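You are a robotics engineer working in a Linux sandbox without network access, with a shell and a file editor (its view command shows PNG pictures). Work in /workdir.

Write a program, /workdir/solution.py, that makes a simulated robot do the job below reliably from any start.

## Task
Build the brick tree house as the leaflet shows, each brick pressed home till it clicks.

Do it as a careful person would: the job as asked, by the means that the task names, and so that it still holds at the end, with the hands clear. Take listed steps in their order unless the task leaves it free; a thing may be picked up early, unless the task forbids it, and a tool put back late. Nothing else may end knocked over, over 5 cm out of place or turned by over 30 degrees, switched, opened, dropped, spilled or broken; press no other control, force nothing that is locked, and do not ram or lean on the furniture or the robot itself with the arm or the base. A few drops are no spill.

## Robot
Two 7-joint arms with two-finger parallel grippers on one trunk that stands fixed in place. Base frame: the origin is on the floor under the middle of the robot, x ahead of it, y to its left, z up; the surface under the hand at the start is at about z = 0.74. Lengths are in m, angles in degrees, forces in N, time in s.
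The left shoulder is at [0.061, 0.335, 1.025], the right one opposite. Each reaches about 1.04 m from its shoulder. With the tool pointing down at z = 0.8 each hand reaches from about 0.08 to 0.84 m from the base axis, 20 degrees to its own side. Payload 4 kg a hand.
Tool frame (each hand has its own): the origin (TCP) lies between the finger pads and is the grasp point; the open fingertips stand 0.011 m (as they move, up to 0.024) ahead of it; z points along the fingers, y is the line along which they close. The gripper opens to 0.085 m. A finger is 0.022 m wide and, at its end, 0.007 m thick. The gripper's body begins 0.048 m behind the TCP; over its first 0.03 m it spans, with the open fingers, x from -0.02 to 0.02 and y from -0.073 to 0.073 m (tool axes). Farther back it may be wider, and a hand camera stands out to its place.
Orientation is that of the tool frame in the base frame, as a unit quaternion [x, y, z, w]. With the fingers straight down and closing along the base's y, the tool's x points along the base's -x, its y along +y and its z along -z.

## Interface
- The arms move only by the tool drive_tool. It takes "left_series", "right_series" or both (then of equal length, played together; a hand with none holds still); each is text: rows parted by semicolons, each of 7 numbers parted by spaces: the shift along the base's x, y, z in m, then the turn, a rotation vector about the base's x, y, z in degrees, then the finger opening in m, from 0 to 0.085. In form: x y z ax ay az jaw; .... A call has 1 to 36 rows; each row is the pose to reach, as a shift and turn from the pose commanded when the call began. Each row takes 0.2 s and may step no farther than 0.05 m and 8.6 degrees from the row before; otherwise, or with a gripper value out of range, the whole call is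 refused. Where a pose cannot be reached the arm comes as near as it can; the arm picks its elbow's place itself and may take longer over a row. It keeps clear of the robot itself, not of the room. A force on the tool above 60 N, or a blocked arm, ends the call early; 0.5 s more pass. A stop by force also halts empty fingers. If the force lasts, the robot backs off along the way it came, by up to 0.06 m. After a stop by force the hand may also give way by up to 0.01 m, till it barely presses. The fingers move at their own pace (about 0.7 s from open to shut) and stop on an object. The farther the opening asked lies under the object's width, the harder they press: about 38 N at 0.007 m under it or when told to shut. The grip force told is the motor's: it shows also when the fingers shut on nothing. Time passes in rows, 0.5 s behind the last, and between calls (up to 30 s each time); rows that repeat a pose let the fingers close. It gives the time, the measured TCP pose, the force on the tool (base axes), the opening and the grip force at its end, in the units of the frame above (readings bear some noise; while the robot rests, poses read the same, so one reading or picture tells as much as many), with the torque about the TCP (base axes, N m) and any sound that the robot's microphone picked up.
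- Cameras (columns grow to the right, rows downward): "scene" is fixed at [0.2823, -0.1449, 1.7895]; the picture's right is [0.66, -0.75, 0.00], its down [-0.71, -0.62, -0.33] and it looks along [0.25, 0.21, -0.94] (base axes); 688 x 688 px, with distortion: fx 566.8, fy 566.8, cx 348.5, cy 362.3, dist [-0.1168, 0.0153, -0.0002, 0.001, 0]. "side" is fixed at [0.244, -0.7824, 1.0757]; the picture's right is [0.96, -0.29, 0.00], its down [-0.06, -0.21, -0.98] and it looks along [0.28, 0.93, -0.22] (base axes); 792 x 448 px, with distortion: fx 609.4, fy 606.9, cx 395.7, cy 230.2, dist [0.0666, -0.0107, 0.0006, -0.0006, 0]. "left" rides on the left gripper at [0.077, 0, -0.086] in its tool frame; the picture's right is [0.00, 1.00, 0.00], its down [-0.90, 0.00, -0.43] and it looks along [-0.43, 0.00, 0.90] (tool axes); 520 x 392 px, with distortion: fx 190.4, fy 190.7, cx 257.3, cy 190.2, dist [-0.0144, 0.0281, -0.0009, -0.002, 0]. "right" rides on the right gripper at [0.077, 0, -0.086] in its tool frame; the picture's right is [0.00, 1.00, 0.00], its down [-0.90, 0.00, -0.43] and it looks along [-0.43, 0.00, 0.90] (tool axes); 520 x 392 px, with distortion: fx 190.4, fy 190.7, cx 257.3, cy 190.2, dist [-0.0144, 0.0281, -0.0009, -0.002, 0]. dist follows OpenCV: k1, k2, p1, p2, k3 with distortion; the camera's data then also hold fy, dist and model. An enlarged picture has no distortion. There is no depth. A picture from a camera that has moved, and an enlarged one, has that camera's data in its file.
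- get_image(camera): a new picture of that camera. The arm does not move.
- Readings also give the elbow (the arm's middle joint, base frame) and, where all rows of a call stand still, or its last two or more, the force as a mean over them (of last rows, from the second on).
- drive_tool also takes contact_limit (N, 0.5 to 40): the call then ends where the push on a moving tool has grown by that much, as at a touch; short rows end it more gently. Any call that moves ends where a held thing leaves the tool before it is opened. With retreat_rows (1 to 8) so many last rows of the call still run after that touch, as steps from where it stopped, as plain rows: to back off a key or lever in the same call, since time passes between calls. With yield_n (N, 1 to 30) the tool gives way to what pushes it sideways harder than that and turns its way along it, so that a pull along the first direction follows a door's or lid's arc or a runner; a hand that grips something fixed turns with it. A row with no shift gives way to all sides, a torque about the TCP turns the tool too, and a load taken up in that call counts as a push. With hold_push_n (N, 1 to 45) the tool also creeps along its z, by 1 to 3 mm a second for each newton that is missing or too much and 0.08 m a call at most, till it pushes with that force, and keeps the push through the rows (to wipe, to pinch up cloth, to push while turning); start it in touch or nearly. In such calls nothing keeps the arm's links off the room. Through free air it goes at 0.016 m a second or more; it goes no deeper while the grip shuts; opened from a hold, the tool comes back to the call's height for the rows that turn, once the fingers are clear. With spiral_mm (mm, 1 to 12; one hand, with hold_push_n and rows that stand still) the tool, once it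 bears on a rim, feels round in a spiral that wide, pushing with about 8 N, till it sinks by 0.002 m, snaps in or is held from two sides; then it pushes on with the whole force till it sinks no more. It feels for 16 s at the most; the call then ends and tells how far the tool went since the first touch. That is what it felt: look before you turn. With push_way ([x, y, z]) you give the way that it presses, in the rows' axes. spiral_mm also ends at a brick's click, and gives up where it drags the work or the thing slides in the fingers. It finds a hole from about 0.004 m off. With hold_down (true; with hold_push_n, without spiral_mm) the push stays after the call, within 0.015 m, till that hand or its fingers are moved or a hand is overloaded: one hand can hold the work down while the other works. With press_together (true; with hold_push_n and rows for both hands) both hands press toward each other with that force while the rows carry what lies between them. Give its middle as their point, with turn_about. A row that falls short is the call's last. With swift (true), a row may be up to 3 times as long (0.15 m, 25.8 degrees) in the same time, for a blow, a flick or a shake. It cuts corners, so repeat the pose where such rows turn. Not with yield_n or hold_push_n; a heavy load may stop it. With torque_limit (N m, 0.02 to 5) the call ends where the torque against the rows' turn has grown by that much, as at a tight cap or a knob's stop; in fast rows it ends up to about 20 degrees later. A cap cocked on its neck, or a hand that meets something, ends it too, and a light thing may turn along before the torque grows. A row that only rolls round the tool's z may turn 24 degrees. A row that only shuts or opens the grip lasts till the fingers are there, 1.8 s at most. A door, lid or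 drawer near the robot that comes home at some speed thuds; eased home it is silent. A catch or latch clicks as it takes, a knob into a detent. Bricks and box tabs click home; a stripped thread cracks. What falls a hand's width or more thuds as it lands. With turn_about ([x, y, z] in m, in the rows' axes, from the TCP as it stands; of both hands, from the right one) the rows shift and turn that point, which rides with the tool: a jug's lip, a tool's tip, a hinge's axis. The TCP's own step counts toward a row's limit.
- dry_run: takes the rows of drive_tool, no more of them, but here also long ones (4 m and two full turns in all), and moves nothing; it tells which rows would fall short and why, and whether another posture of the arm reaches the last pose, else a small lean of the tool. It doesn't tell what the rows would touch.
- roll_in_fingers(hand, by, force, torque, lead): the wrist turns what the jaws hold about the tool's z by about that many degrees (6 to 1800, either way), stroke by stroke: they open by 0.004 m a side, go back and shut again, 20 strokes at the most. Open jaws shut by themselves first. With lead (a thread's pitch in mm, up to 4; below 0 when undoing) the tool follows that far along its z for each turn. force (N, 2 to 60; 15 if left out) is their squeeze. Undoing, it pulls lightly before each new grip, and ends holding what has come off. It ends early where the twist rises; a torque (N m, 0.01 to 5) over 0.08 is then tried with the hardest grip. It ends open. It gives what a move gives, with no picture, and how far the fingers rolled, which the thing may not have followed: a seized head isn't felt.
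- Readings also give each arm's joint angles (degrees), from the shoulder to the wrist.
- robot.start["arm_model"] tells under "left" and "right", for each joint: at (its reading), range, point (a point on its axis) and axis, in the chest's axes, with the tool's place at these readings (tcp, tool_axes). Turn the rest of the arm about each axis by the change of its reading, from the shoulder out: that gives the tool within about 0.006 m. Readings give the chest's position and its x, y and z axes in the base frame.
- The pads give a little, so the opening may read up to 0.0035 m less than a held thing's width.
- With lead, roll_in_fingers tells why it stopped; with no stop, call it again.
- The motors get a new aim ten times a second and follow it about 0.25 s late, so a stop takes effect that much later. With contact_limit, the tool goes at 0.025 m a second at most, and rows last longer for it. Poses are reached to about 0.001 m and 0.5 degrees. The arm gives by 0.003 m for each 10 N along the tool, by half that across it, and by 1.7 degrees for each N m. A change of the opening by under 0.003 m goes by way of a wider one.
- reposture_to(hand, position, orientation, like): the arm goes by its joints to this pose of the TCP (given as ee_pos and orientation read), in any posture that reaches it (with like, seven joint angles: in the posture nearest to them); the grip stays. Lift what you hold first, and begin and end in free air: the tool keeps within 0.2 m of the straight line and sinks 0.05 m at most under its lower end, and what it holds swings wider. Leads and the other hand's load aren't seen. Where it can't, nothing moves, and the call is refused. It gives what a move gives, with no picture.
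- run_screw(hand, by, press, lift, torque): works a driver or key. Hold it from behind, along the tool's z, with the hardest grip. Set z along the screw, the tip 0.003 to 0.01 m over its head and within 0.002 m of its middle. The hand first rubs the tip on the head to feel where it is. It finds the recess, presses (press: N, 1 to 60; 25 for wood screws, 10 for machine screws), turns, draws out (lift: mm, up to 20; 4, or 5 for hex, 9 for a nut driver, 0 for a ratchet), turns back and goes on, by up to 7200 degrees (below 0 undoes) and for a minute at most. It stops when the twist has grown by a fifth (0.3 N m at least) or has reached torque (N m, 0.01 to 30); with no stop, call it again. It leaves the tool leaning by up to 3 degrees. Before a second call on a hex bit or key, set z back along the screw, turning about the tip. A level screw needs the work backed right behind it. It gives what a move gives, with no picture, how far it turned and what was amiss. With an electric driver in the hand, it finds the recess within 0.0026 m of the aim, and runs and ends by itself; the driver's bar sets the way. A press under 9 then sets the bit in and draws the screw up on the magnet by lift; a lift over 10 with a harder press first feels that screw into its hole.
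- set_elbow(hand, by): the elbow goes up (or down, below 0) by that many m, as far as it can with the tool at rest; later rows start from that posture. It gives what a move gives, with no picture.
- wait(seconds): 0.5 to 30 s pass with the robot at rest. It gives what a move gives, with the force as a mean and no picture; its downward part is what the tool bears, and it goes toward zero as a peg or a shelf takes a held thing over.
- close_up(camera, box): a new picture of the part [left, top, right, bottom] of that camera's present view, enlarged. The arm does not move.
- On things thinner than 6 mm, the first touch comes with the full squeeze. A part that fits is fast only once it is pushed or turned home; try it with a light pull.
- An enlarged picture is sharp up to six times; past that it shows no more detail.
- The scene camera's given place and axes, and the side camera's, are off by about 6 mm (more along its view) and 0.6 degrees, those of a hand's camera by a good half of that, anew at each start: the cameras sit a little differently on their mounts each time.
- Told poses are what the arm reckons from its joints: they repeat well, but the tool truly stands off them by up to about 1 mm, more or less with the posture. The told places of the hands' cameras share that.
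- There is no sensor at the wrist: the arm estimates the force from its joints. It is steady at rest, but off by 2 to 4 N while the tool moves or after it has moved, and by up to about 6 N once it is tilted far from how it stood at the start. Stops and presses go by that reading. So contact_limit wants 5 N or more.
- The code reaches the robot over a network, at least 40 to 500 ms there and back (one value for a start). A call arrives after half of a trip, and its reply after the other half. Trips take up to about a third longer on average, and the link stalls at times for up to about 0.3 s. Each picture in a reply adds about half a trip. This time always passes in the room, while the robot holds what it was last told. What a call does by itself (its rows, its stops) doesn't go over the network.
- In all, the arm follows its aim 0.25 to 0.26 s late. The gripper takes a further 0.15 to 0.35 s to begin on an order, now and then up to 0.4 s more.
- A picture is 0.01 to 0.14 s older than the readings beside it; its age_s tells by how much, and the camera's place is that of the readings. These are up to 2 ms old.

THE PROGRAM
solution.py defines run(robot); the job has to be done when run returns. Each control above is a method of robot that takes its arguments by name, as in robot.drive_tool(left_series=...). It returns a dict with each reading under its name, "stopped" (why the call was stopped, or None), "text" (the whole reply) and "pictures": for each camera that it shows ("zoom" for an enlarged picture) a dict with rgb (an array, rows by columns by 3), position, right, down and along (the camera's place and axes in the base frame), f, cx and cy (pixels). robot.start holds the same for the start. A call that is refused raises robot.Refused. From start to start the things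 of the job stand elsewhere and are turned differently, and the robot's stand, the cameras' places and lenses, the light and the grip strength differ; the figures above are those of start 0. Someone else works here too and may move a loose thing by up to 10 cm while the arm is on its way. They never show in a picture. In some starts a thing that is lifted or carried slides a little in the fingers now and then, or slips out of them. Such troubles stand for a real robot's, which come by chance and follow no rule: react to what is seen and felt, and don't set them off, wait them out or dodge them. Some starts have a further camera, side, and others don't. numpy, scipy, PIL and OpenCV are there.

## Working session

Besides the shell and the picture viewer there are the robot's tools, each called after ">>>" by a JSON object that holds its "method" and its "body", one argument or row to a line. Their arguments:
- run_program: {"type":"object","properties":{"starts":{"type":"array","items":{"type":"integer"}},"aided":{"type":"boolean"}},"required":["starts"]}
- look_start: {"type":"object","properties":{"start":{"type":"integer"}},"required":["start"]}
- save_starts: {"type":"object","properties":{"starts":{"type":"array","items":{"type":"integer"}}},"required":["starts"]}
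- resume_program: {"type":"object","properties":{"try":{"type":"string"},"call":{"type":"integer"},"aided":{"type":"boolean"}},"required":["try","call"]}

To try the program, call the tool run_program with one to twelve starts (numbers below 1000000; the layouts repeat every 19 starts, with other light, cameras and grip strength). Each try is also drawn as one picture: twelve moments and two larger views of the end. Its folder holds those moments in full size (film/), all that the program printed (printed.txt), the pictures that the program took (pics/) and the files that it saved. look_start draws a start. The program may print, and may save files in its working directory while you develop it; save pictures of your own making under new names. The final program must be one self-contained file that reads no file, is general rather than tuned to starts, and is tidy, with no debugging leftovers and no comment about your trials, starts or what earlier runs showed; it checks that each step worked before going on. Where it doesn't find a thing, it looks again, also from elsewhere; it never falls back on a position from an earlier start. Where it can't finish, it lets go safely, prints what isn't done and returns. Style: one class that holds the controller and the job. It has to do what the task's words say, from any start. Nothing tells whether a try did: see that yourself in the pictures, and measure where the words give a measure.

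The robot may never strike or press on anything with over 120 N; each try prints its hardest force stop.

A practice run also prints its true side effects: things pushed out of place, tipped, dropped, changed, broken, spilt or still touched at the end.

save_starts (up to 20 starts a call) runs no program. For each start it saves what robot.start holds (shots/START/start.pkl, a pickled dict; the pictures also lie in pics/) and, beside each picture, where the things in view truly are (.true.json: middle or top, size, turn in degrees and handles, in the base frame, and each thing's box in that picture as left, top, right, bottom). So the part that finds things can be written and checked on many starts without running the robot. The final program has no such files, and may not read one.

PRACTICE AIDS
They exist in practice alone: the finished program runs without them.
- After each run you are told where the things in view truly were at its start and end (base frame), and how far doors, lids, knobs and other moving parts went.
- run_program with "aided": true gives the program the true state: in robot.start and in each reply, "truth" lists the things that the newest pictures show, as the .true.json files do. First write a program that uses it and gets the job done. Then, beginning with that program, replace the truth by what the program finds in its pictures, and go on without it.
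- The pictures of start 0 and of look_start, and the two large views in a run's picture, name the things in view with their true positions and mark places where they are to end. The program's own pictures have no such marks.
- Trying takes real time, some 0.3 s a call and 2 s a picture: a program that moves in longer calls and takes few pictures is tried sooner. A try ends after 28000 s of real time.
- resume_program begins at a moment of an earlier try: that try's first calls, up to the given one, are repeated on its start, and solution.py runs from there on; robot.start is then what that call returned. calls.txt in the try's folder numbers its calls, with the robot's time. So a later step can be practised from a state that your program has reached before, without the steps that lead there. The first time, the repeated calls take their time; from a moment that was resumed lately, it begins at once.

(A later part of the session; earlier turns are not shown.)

```bash
cd /workdir/w; ls; wc -l p*.py; cat mk.sh; cat p4_arm.py
```

```text
a.txt
b.txt
bak
base.py
chk.py
collect.py
dev.py
e1.py
e10.py
e11.py
e12.py
e13.py
e2.py
e3.py
e4.py
e5.py
e6.py
e7.py
e8.py
e9.py
e_drop.py
ed.py
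ex.py
exp3.py
geo.pkl
leaf.py
leaf2.py
leaflet.png
m1.png
m2.png
m2.py
m3.png
m3.py
mk.sh
mk1.txt
mk2.txt
mock.py
mont.py
o1.txt
o2.txt
old_p2.py
old_p3.py
old_p4.py
p1_geometry.py
p2_fit.py
p3_find.py
p4_arm.py
p5_job.py
sum.sh
t1.py
t10.py
t11.py
t12.py
t13.py
t2.py
t3.py
t4.py
t5.py
t6.py
t7.py
t8.py
t9.py
trace.py
v1.py
v2.py
v3.py
v4.py
v5.py
v6.py
v7.py
v8.py
  237 p1_geometry.py
  186 p2_fit.py
  293 p3_find.py
  177 p4_arm.py
  868 p5_job.py
 1761 total
#!/bin/bash
# mk.sh [extra dev files]: builds solution.py
cd /workdir/w; cat p1_geometry.py p2_fit.py p3_find.py p4_arm.py p5_job.py "$@" > ../solution.py; python3 -m pyflakes ../solution.py 2>/dev/null; python3 -c "import ast;ast.parse(open('../solution.py').read())"; wc -l ../solution.py


# ---------------------------------------------------------------- the arms and their room

SIDES = {"left": 1, "right": -1}
SHOULDER = np.array([0.061, 0.335, 1.025])
UPPER_ARM, FOREARM, WRIST_TO_TCP = 0.421, 0.314, 0.310
STRETCH, ELBOW_OUT = 0.722, 15
DOWN = np.diag([1.0, -1.0, -1.0])
WIDE = 0.085
REST_JOINTS = [-79, 15, -60, 103, 13, 70, 115]  # either arm at its rest, with the elbow up and a little out


def shoulder(hand):
    return SHOULDER * (1, SIDES[hand], 1)


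def range_of(hand, points):
    """How far points are from a shoulder, as seen from above."""
    return np.linalg.norm((points - shoulder(hand))[..., :2], axis=-1)


def wrist_of(tool):
    return tool[:3, 3] - WRIST_TO_TCP * tool[:3, 2]


def tool_pose(place, yaw, lean=(0, 0, 0)):
    """The tool pointing down with its x axis (the camera's side) toward yaw, then tipped by lean."""
    return pose(place, lean) @ pose(turn=(0, 0, yaw)) @ pose(turn=DOWN)


def posture(hand, tool, elbow=None):
    """How the arm stands at a tool pose, with the elbow where it is told or else up and a little out.

    The yaw is counted on from the forearm's heading, so that turning from one yaw to
    another never runs through the wrist's end stop.
    """
    wrist = wrist_of(tool)
    stretch = length(wrist - shoulder(hand))
    if elbow is None:
        way = unit(wrist - shoulder(hand))
        along = min((UPPER_ARM ** 2 - FOREARM ** 2 + stretch ** 2) / (2 * stretch), UPPER_ARM)
        up = Rotation.from_rotvec(-SIDES[hand] * ELBOW_OUT * way, degrees=True).apply(unit(UP - way[2] * way))
        elbow = shoulder(hand) + along * way + np.sqrt(UPPER_ARM ** 2 - along ** 2) * up
    lean = turn_between(-UP, tool[:3, 2])
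    forearm, side = apply(pose(turn=-lean), [wrist - elbow, tool[:3, 0]])
    heading = np.degrees(np.arctan2(forearm[1], forearm[0]))
    twist = wrapped(np.degrees(np.arctan2(side[1], side[0])) - heading)
    stoop = np.cross(unit(wrist - elbow), tool[:3, 2]) @ unit(np.cross(UP, wrist - shoulder(hand)))
    return SimpleNamespace(stretch=stretch, bend=angle_between(wrist - elbow, tool[:3, 2]), stoop=stoop,
                           twist=twist, yaw=heading + twist, lean=lean)


def strain(hand, tool):
    """How near to its limits the arm stands at a tool pose: 0 is easy, inf is out of reach.

    The hand must stoop from the forearm's line: a straight wrist would have to spin round.
    """
    if not 0.33 < length(wrist_of(tool) - shoulder(hand)) < STRETCH:
        return np.inf
    arm = posture(hand, tool)
    if arm.stoop < 0.33 or arm.bend > 108 or abs(arm.twist) > 150:
        return np.inf
    return (abs(arm.twist) / 180) ** 2 + np.maximum(0, (20 * (arm.stretch - 0.69), (arm.bend - 95) / 20, 0.55 - arm.stoop)).sum()


def rest_pose(hand):
    return tool_pose((0.36, 0.50 * SIDES[hand], 1.02), -100 * SIDES[hand])


def drawn_in(hand, tool):
    """The pose itself, or where that is too far, the nearest one at its height."""
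    way = wrist_of(tool) - shoulder(hand)
    excess = length(way[:2]) - np.sqrt(max(STRETCH ** 2 - way[2] ** 2, 0))
    return shifted(tool, -max(excess, 0) * unit(way * (1, 1, 0)))


def path_through(hand, poses, step, elbow=None):
    """Tool poses at most a step apart, from the first of some poses through the others."""
    arms = [posture(hand, tool, None if index else elbow) for index, tool in enumerate(poses)]
    states = [np.r_[tool[:3, 3], arm.yaw, arm.lean] for tool, arm in zip(poses, arms)]
    path = []
    for start, end in zip(states, states[1:]):
        way = end - start
        count = int(np.ceil(max(length(way[:3]) / step, (abs(way[3]) + length(way[4:])) / 8, 1)))
        path += [tool_pose(state[:3], state[3], state[4:]) for state in np.linspace(start, end, count + 1)[1:]]
    return path


def stances(hand, point, yaw):
    """Tool poses at a point: first upright and near a yaw, then leaning ever more toward the shoulder."""
    outward = unit((point - shoulder(hand)) * (1, 1, 0))
    choices = sorted(product(range(0, 51, 10), range(-180, 180, 20)), key=lambda pair: 4 * pair[0] + abs(pair[1]))
    return (tool_pose(point, yaw + turn, lean * np.cross(outward, UP)) for lean, turn in choices)


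@lru_cache(None)
def hand_corners(opening):
    return np.concatenate([box_corners(*box) for box in hand_boxes(opening)])


def on_tips(stance):
    """The tool, turned as at a stance, with the lowest part of its shut fingertips at that point."""
    corners = apply(stance, hand_corners(0))
    return shifted(stance, stance[:3, 3] - corners[corners[:, 2] < corners[:, 2].min() + 0.001].mean(0))


def gap(boxes, frame, points):
    """The least distance, up to 0.03, from boxes that ride on a frame to some points; below 0 inside."""
    points = apply(inverse(frame), points)
    points = points[((points > boxes[:, 0].min(0) - 0.03) & (points < boxes[:, 1].max(0) + 0.03)).all(1)]
    return float(np.maximum(boxes[:, None, 0] - points, points - boxes[:, None, 1]).max(2).min(initial=0.03))


def inside_board(board, points):
    """How far points are within the board's rim, as seen from above."""
    return (BOARD_HALF - np.abs(apply(inverse(board), points)[..., :2])).min(-1)


def ground_under(board, points):
    return np.where(inside_board(board, points) > -0.004, BOARD, TABLE)


def intrusion(board, points):
    """How deep points reach to where other things stand: the leaflet behind the board, low things beside it."""
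    x, y, z = apply(inverse(board), points).T
    behind = x - BOARD_HALF[0] - 0.45 * (z + BOARD - TABLE)
    beside = np.minimum(np.abs(y) - BOARD_HALF[1] - 0.015, 0.065 - z)
    return max(0.0, behind.max(), beside.max())


@lru_cache(None)
def grips(kind):
    """The ways to hold a part: the tool's pose in the part's frame, the width held and a cost."""
    solid, found = shape(kind), []
    for axis, sign, angle in product(range(3), (1, -1), np.arange(0, 360, 7.5)):
        width = round(solid.box[1, axis] - solid.box[0, axis], 4)
        across = sign * np.eye(3)[axis]
        ahead = Rotation.from_rotvec(angle * across, degrees=True).apply(np.eye(3)[axis - 1])
        axes = np.c_[np.cross(across, ahead), across, ahead]
        middle = solid.box.mean(0) if axis == 2 else solid.centre
        if solid.sloped:
            middle = middle + [(0, 0, -0.005), (0, 0, 0), (-0.008, 0, 0)][axis]
        awkward = axis == 2 or axis == 0 and solid.period != 90
        for back, shift in product((0, 0.001, 0.002, 0.003, 0.0045, 0.006), (0, -0.02, 0.02, -0.04, 0.04)):
            if (width < 0.07 and abs(shift) <= (solid.half[0] - 0.012) * (axis > 0)
                    and (solid.height == BRICK or back < 0.0011 + 0.011 * abs(axes[2, 0]))):
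                tool = pose(middle + (shift, 0, 0) + (0.0026 - back - fingertip(width)) * ahead, axes)
                found.append(SimpleNamespace(tool=tool, width=width, cost=100 * back + 30 * abs(shift) + awkward,
                                             seats=not awkward and not shift and ahead[2] < -0.96))
    return found


def restings(kind):
    """How a part can be set down: the turn that rests it, and the regrasps it then still needs.

    Slopes and plates, which can't stand on an end, are set on an edge from which they tip upright.
    """
    solid = shape(kind)
    tips = (-72, 72) if solid.height == PLATE else (-90, 53 if solid.sloped else 90)
    found = [(pose(), 0)] + [(pose(turn=(0, tip, 0)), 1) for tip in tips]
    if solid.height == BRICK:
        found += [(pose(turn=(sign * 90, 0, 0)), 1 + (solid.half[0] > 0.035)) for sign in (1, -1)]
    return found


def cheapest(options, complete):
    """The best plan from options (cost, ...), where complete(...) gives a plan with a further cost, or None."""
    best = None
    for cost, *option in sorted(options, key=lambda entry: entry[0]):
        if best and cost > best.cost:
            break
        plan = complete(*option)
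        if plan:
            plan.cost += cost
            best = plan if not best or plan.cost < best.cost else best
    return best
```

```bash
cd /workdir/w; sed -n 1,420p p5_job.py
```

```text
# ---------------------------------------------------------------- the controller and the job

HOVER = 0.030
LEAD_IN = 0.0033  # a part that has found its studs rests so far above its place till it is pressed
MAX_TROUBLES = 8
PATIENCE = 3000  # s after which the job is given up
SWERVE = 0.22  # an arm that presses down gives way outward by this share of what it gives upward
SEARCH_SPOTS = [(0.57, 0.01), (0.74, 0.01), (0.74, -0.24), (0.57, -0.24),
                (0.57, 0.26), (0.74, 0.26), (0.74, 0.51), (0.57, 0.51)]


class TreeHouseBuilder:
    """Drives the arms, keeps a map of the parts and builds the leaflet's model part by part.

    A step that goes wrong raises RuntimeError; the job then frees the hand and looks again.
    """

    def __init__(self, robot):
        self.robot, self.readings = robot, robot.start
        self.lens = {hand: robot.start["pictures"][hand] for hand in SIDES}
        self.mount = {hand: inverse(self.tool(hand)) @ camera_of(self.lens[hand]) for hand in SIDES}
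        self.offset = {hand: np.zeros(3) for hand in SIDES}
        self.aim = {hand: self.tool(hand) for hand in SIDES}
        self.jaw = dict.fromkeys(SIDES, WIDE)
        self.hand = None
        self.goal = None
        self.avoid = []
        self.held = None
        self.board = None
        self.plate = None
        self.loose = []
        self.leads = []
        self.lane = np.zeros((0, 3))
        self.ready = False
        self.built = 0
        self.clicks = 0
        self.overlooked = 0

    # ------------------------------------------------------------ moving

    def tool(self, hand):
        return pose(self.readings[f"{hand}_ee_pos"], Rotation.from_quat(self.readings[f"{hand}_orientation"]).as_matrix())

    def series(self, path):
        """Some poses of the working hand, as the argument of drive_tool or dry_run."""
        aim, turn, rows = self.aim[self.hand], np.zeros(3), []
        for tool in path:
            short = turn_of(tool @ inverse(aim))
            ways = np.array([short, short - 360 * unit(short)])
            turn = ways[np.linalg.norm(ways - turn, axis=1).argmin()]
            rows.append((*(tool - aim)[:3, 3], *turn, self.jaw[self.hand]))
        return {f"{self.hand}_series": ";".join(" ".join(f"{value:.5f}" for value in row) for row in rows)}

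    def drive(self, path, **options):
        """Send the working hand through some poses; gives the reason if it was stopped."""
        hand = self.hand
        for first in range(0, len(path), 22):
            rows = path[first:first + 22]
            self.readings = self.robot.drive_tool(**self.series(rows), **options)
            stopped = self.readings["stopped"]
            self.clicks += "click" in self.readings.get("heard", "")
            self.aim[hand] = self.tool(hand) if stopped else rows[-1]
            if self.held and abs(self.readings[f"{hand}_grip_width"] - self.held.width) > 0.004:
                raise RuntimeError(f"the {self.held.kind} is not between the fingers")
            if stopped:
                return stopped
        return None

    def path_to(self, *goals, step=0.045):
        hand = self.hand
        return path_through(hand, [self.aim[hand], *goals], step, np.array(self.readings[f"{hand}_elbow"]))

    def move(self, *goals, step=0.045, **options):
        """Go through free air, and make up for it where the tool ends up off the last goal."""
        self.goal = goals[-1]
        for _ in range(3):
            stopped = self.drive(self.path_to(*goals, step=step) + [goals[-1]], **options)
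            if stopped and "left the tool" in stopped:
                continue
            if stopped:
                raise RuntimeError(f"the {self.hand} hand met something")
            distance, angle = apart(self.tool(self.hand), goals[-1])
            if distance < 0.002 and angle < 1.2:
                return
            self.aim[self.hand], goals = self.tool(self.hand), goals[-1:]
        raise RuntimeError(f"the {self.hand} hand falls short")

    def set_jaw(self, opening):
        self.jaw[self.hand] = min(opening, WIDE)
        self.drive([self.aim[self.hand]])

    def rise(self, height):
        self.move(drawn_in(self.hand, shifted(self.aim[self.hand], height * UP)), step=0.02)

    def room(self, tool, obstacles):
        """The least gap between the working hand with its load and the things round it."""
        opening = self.held.width if self.held else self.jaw[self.hand]
        room, corners = gap(hand_boxes(opening), tool, obstacles), apply(tool, hand_corners(opening))
        if self.held:
            solid, frame = shape(self.held.kind), tool @ inverse(self.held.tool)
            room, corners = min(room, gap(solid.box[None], frame, obstacles)), np.r_[corners, apply(frame, solid.body)]
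        if self.board is None:
            return room
        return min(room, corners[:, 2].min() - BOARD - 0.01, 0.03 - intrusion(self.board, corners))

    def route(self, goal):
        """The way up, across and down to a pose, as low as the things on the way allow."""
        ends, obstacles, routes = (self.aim[self.hand], goal), self.obstacles(), []
        funnels = [(end, self.room(end, obstacles)) for end in ends]

        def spare(tool):
            wanted = min(room + np.dot(apart(tool, end), (0.4, 0.0005)) for end, room in funnels)
            return self.room(tool, obstacles) - min(wanted, 0.022)

        for height in (0, *np.arange(BOARD + 0.08, BOARD + 0.27, 0.03)):
            goals = [drawn_in(self.hand, shifted(end, (height - end[2, 3]) * UP))
                     for end in ends if end[2, 3] < height] + [goal]
            routes.append((min(spare(tool) for tool in self.path_to(*goals, step=0.02)), goals))
            if routes[-1][0] > -0.002:
                break
        return max(routes, key=lambda route: round(route[0], 3))[1]

    def arrives(self, goals):
        """Whether the arm, as it stands, would get to the last of some poses."""
        path = self.path_to(*goals)
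        path = path[::-1][::1 + len(path) // 37][::-1]
        return f" {len(path)} (row" not in self.robot.dry_run(**self.series(path))["text"]

    def unwind(self):
        """Lift the hand and take the arm to its rest by its joints, out of whatever posture it is in."""
        hand, rest = self.hand, rest_pose(self.hand)
        self.drive(self.path_to(drawn_in(hand, shifted(self.aim[hand], (rest - self.aim[hand])[2, 3] * UP))))
        self.readings = self.robot.reposture_to(hand=hand, position=rest[:3, 3].tolist(), like=REST_JOINTS,
                                                orientation=Rotation.from_matrix(rest[:3, :3]).as_quat().tolist())
        self.aim[hand] = self.tool(hand)

    def travel(self, goal):
        """Go to a pose round the things in the way."""
        self.goal, goals = goal, self.route(goal)
        if not self.arrives(goals):
            self.unwind()
            goals = self.route(goal)
            if not self.arrives(goals):
                raise RuntimeError(f"the {self.hand} hand wouldn't get there")
        self.move(*goals)

    def effort(self, hand, tool):
        """The cost of a tool pose: the arm's strain, and more where this step has been tried in vain."""
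        return strain(hand, tool) + 2 * sum(side == hand and np.less(apart(tool, goal), (0.06, 25)).all()
                                            for side, goal in self.avoid)

    def park(self):
        """Take the working hand off to its own side."""
        if self.hand:
            self.travel(rest_pose(self.hand))
        self.hand = None

    def use(self, hand):
        if hand != self.hand:
            self.park()
            self.hand = hand

    # ------------------------------------------------------------ looking

    def structure(self):
        if self.plate is None:
            return []
        return [placed(kind, self.plate.pose @ place) for kind, place in assembly(self.built)]

    def in_hand(self):
        return [placed(self.held.kind, self.tool(self.hand) @ inverse(self.held.tool))] if self.held else []

    def forget(self, part):
        self.loose = [other for other in self.loose if other is not part]

    def obstacles(self, but=None):
        return skin_of(self.structure() + [part for part in self.loose if part is not but])

    def picture(self, point, span):
        """An enlarged picture from the working hand that shows so many m round a point."""
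        hand, lens = self.hand, self.lens[self.hand]
        local = apply(inverse(self.tool(hand) @ self.mount[hand]), point)
        size = np.array(lens["rgb"].shape[1::-1])
        half = size / 2 / np.clip(size[1] * local[2] / lens["f"] / span, 1.05, 6)
        middle = np.clip(lens["f"] * local[:2] / local[2] + (lens["cx"], lens["cy"]), half, size - half)
        reply = self.robot.close_up(camera=hand, box=np.r_[middle - half, middle + half].round(1).tolist())
        return make_view(reply["pictures"]["zoom"], self.offset[hand], self.tool(hand),
                         round(self.readings[f"{hand}_grip_width"], 3))

    def look_at(self, point, span, yaw=None, hand=None):
        """Bring a camera over a point, the higher the more it is to show, and take a picture."""
        point = np.asarray(point, float)
        nearest = min(SIDES, key=lambda side: range_of(side, point) - 0.06 * (side == self.hand))
        self.use(self.hand if self.held else hand or nearest)
        if not self.held:
            self.jaw[self.hand] = WIDE
        yaw = posture(self.hand, self.aim[self.hand]).yaw if yaw is None else yaw
        obstacles = self.obstacles()
        for farther in (0, 0.04, 0.08):
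            distance = span + farther
            for stance in stances(self.hand, point, yaw):
                tool = stance @ pose((0.06 - 0.3 * distance, 0, 0.086 - distance) if span < 0.2 else
                                     (-0.037, 0, 0.106 - distance))
                if self.effort(self.hand, tool) < 2 and self.room(tool, obstacles) > 0.02:
                    self.travel(tool)
                    return self.picture(point, span)
        raise RuntimeError("no camera gets near enough")

    def grounded(self, view, part):
        """Slide a part along the line of sight till it rests on the table or the board beneath it."""
        outline = apply(part.pose, shape(part.kind).outline)
        foot = centre_of(part) if lies_flat(part) else outline[outline[:, 2].argmin()]
        drop = outline[:, 2].min() - ground_under(self.board, foot)
        if abs(drop) < 0.011 and not (self.plate and part.kind != "base plate" and over(foot, self.plate, 0.004)):
            ray = centre_of(part) - view.camera[:3, 3]
            part.pose = shifted(part.pose, -drop * ray / ray[2])
        return part

    def in_play(self, point):
        """Whether a part can lie there: on or near the board, but not on the leaflet that stands behind it."""
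        x, y, _ = apply(inverse(self.board), point)
        return inside_board(self.board, point) > -0.12 and (y < -0.05 or x < BOARD_HALF[0] + 0.02)

    def absorb(self, view):
        """Bring the map of loose parts up to date with a picture; gives the parts seen whole in it."""
        structure, view.model = self.structure() + self.in_hand(), area_of(view, self.structure())
        blockers = solids_of(part for part in structure if part.kind != "base plate")
        found, patches = recognise(view, structure)
        for part in list(self.loose):
            others = blockers + solids_of(other for other in self.loose if other is not part)
            if share_seen(view, part.kind, part.pose, others) > 0.9:
                found.append(levelled(view, sighting(view, part.kind, part.pose, others, 0.006), others))
                part.merit -= 0.05
                if part.merit < 0.4 or share_coloured(view, part) < 0.4:
                    self.forget(part)
        fresh = []
        for part in sorted(found, key=lambda part: -part.merit - (part.kind == "base plate")):
            rivals = fresh + [other for other in self.loose if other.kind != part.kind and other.merit > part.merit]
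            afloat = lowest(part.kind, part.pose) > BOARD + 0.02
            if (part.merit > 0.5 + 0.12 * afloat and part.seen > 0.9 and self.in_play(centre_of(part))
                    and not any(same_place(part, other) for other in rivals)):
                fresh.append(self.grounded(view, part))
        self.loose = [part for part in self.loose if not any(same_place(part, other) for other in fresh)] + fresh
        for part in fresh:
            if part.kind == "base plate":
                self.forget(part)
                self.plate = self.plate or part
        if self.plate:
            self.loose = [part for part in self.loose if not over(centre_of(part), self.plate, 0.004)
                          or lowest(part.kind, part.pose) > centre_of(self.plate)[2]]
        self.leads += [patch for patch in patches if 0.0003 < patch.area < 0.03 and self.in_play(patch.place)]
        return [part for part in self.loose if any(part is other for other in fresh)]

    def note_lost(self, kind, place):
        """Have the next search begin at the place where a part went missing."""
        self.leads.append(SimpleNamespace(colour=shape(kind).colour, area=np.inf, place=np.r_[place[:2], BOARD]))

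    def missing(self):
        """The kinds of the parts still to be built in that the map doesn't hold."""
        wanted = Counter(kind for kind, *_ in LEAFLET[self.built:]) - Counter(part.kind for part in self.loose)
        return ["base plate"] * (self.plate is None) + list(wanted.elements())

    def survey(self):
        """Look over the whole work area, to find the board and the parts."""
        views = [self.look_at((*spot, BOARD), 0.32, 0, "left" if spot[1] > 0.1 else "right") for spot in SEARCH_SPOTS]
        strength, board = find_board(views)
        if strength < 30:
            raise RuntimeError("the building board is not in sight")
        self.board = board
        for view in views:
            self.absorb(view)

    def search_model(self, side):
        """Look at one side of the model for the missing parts, which may have fallen onto it."""
        across, top = side * self.plate.pose[:3, 1], skin_of(self.structure())[:, 2].max()
        view = self.look_at((*self.plate.pose[:2, 3], (top + BOARD) / 2), 0.199,
                            np.degrees(np.arctan2(across[1], across[0])))
        self.absorb(view)
        for kind in set(self.missing()):
            part = fallen_onto(view, kind, self.fit_plate(view, self.plate.pose).pose, self.built)
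            if part and part.merit > 0.5:
                self.loose.append(part)

    def take_stock(self):
        """Search while parts are missing: where one was lost or its colour seen, on the model, then all round."""
        spots = [(apply(self.board, (x, y, 0)), yaw) for x, y, yaw in
                 product((-0.22, -0.04, 0.14), (-0.48, -0.24, 0, 0.24, 0.48), (100, -100))]
        origin, visited = self.tool(self.hand or "left")[:3, 3], []
        sides = [1, -1] * any(lead.area == np.inf and over(lead.place, self.plate, 0.1) for lead in self.leads)
        while len(self.missing()) > self.overlooked or self.stuck():
            colours = {shape(kind).colour for kind in self.missing()}
            leads = [lead for lead in self.leads if lead.colour in colours
                     and not any(length(lead.place - other) < 0.03 for other in visited)
                     and (lead.area == np.inf or not any(over(lead.place, part, 0.015) for part in self.loose))]
            if leads and len(visited) < 16:
                lead = max(leads, key=lambda lead: (inside_board(self.board, lead.place) > -0.04, lead.area))
                visited.append(lead.place)
                self.absorb(self.look_at(lead.place, 0.32 if lead.area > 0.005 else 0.19, 70 * (-1) ** len(visited)))
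            elif sides:
                self.search_model(sides.pop())
            elif spots:
                spots.sort(key=lambda spot: (spot[1], -length(spot[0] - origin)))
                spot, yaw = spots.pop()
                self.absorb(self.look_at(spot, 0.32, yaw))
            elif self.stuck():
                raise LookupError(f"not found: {', '.join(self.missing())}")
            else:
                self.overlooked = len(self.missing())
        self.leads = []

    def stuck(self):
        return self.plate is None or not any(part.kind == LEAFLET[self.built][0] for part in self.loose)

    def inspect(self, part, hand, yaw):
        """Look closely at a part; gives it as it lies now, or None where it has gone."""
        before = None
        for turn in (0, 110, -110):
            span = 0.11 + 2 * shape(part.kind).half[0] * 0.75 + 0.03 * (turn != 0)
            fresh = self.absorb(self.look_at(centre_of(part), min(span, 0.199), yaw + turn, hand))
            near = [other for other in fresh if other.kind == part.kind and length(centre_of(other) - centre_of(part)) < 0.03]
            if near:
                part = max(near, key=lambda other: other.merit)
                confirmed = before is not None and angle_between(before[:3, 2], part.pose[:3, 2]) < 12
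                if confirmed or part.merit > 0.6 and part.pose[2, 2] > 0.85:
                    return part
                before = part.pose
            elif not any(other is part for other in self.loose):
                break
        else:
            if before is not None:
                return part
        self.forget(part)
        return self.note_lost(part.kind, centre_of(part))

    def calibrate(self, hand):
        """Measure how far a hand's camera sits off its told place, from three looks at one flat part."""
        flat = [part for part in self.loose if part.pose[2, 2] > 0.999 and inside_board(self.board, centre_of(part)) > 0.01]
        for part in sorted(flat, key=lambda part: abs(range_of(hand, centre_of(part)) - 0.52))[:5]:
            way = centre_of(part) - shoulder(hand)
            rows, seen = [np.c_[0.02 * np.eye(3), np.zeros((3, 2))]], [np.zeros(3)]
            for turn in (-110, 0, 110):
                view = self.look_at(centre_of(part), 0.16, np.degrees(np.arctan2(way[1], way[0])) + turn, hand)
                found = sighting(view, part.kind, part.pose, (), 0.014, (0.3, 0.3, 8))
                if found.merit > 0.5:
                    rows.append(np.c_[view.camera[:3, :3], -np.eye(3)[:, :2]])
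                    seen.append((BOARD + shape(part.kind).half[2]) * UP - centre_of(found) + centre_of(part) * (1, 1, 0))
            rows, seen = np.concatenate(rows), np.concatenate(seen)
            solution = np.linalg.lstsq(rows, seen, rcond=None)[0]
            if len(seen) == 12 and np.abs(rows @ solution - seen).max() < 0.002:
                self.offset[hand] = self.offset[hand] + solution[:3]
                return

    def fit_plate(self, view, frame, things=(), tilt=0.3):
        """Fit the base plate with all that is built on it. Its studs also match a row off, so try the next rows."""
        def best_of(starts):
            return max((fit(view, assembly(self.built), start, (0.004, 0.004, 0.003, tilt, tilt, 3), COARSE + FINE[-2:],
                            solids_of([*things, *self.loose]), search) for start, search in starts),
                       key=lambda found: found.support)

        best = best_of([(frame, 0.0), (frame, 0.006)])
        for _ in range(4):
            hopped = best_of([(best.pose @ pose(PITCH * np.array([x, y, 0])), 0.004)
                              for x, y in ((1, 0), (-1, 0), (0, 1), (0, -1))])
            if hopped.score < best.score + 0.02 or hopped.support < best.support:
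                break
            best = hopped
        return best

    def find_plate(self):
        """Look for the base plate round its last place, and measure it afresh."""
        point, hand = centre_of(self.plate), self.hand or "left"
        for turn, span in ((0, 0.30), (90, 0.42), (-90, 0.30), (180, 0.42)):
            view = self.look_at(point, span, posture(hand, self.aim[hand]).yaw + turn)
            evidence = evidence_for(view, "green", view.hidden | area_of(view, self.loose + self.in_hand()))
            for _ in range(3):
                guesses = [frame for *_, frame in outline_guesses(view, "base plate", evidence, project(view, point))]
                point = apply(guesses[0], shape("base plate").centre)
            starts = [self.plate.pose] + [frame @ pose(turn=(0, 0, half)) for frame in guesses[:3] for half in (0, 180)]
            best = max((self.fit_plate(view, frame, self.in_hand(), 3) for frame in starts),
                       key=lambda found: found.score - apart(found.pose, self.plate.pose)[1] / 9000)
            if min(best.rim, best.score) > 0.45 and share_seen(view, "base plate", best.pose, ()) > 0.9:
                self.plate = self.grounded(view, placed("base plate", best.pose))
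                self.loose = [part for part in self.loose if not sunk_into(part, self.structure())]
                return
        raise RuntimeError("the base plate is not in sight")

    # ------------------------------------------------------------ planning

    def fit_hand(self, hand, tool, width, obstacles):
        """The opening with which a hand fits round a part, and a cost; None where it doesn't fit."""
        cost = self.effort(hand, tool)
        if cost == np.inf:
            return None
        for play in (0.008, 0.004):
            opening = min(width + 2 * play, WIDE)
            corners = apply(tool, np.r_[hand_corners(width), hand_corners(opening)])
            room = min(gap(hand_boxes(jaw), tool, obstacles) for jaw in (width, opening))
            if room > 0.002 and (corners[:, 2] - ground_under(self.board, corners)).min() > 0.0004:
                cost += 100 * intrusion(self.board, corners) + 0.003 / room + (play < 0.008)
                return SimpleNamespace(opening=opening, cost=cost)
        return None

    def seat_for(self, hand, step, grip, plate):
        """The easiest tool pose that puts a gripped part into its place in the model, with a cost."""
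        found = []
        for turn in range(0, 360, shape(LEAFLET[step][0]).period):
            tool = plate @ slot(step) @ pose(turn=(0, 0, turn)) @ grip.tool
            if abs(tool[:3, 1] @ plate[:3, 1]) > 0.9:
                cost = max(self.effort(hand, tool), strain(hand, shifted(tool, HOVER * UP)))
                found.append(SimpleNamespace(tool=tool, cost=cost))
        return min((seat for seat in found if seat.cost < np.inf), key=lambda seat: seat.cost, default=None)

    def builders(self, plate, spare=0.0):
        """The hands that reach all of the model with the tool upright, were the base plate at this pose."""
        trunks = apply(plate, [slot(0)[:3, 3], slot(1)[:3, 3]])
        return [hand for hand in SIDES if np.all(np.abs(range_of(hand, trunks) - 0.525) < 0.15 - spare)]

    def borne(self, plate, spare=0.0):
```

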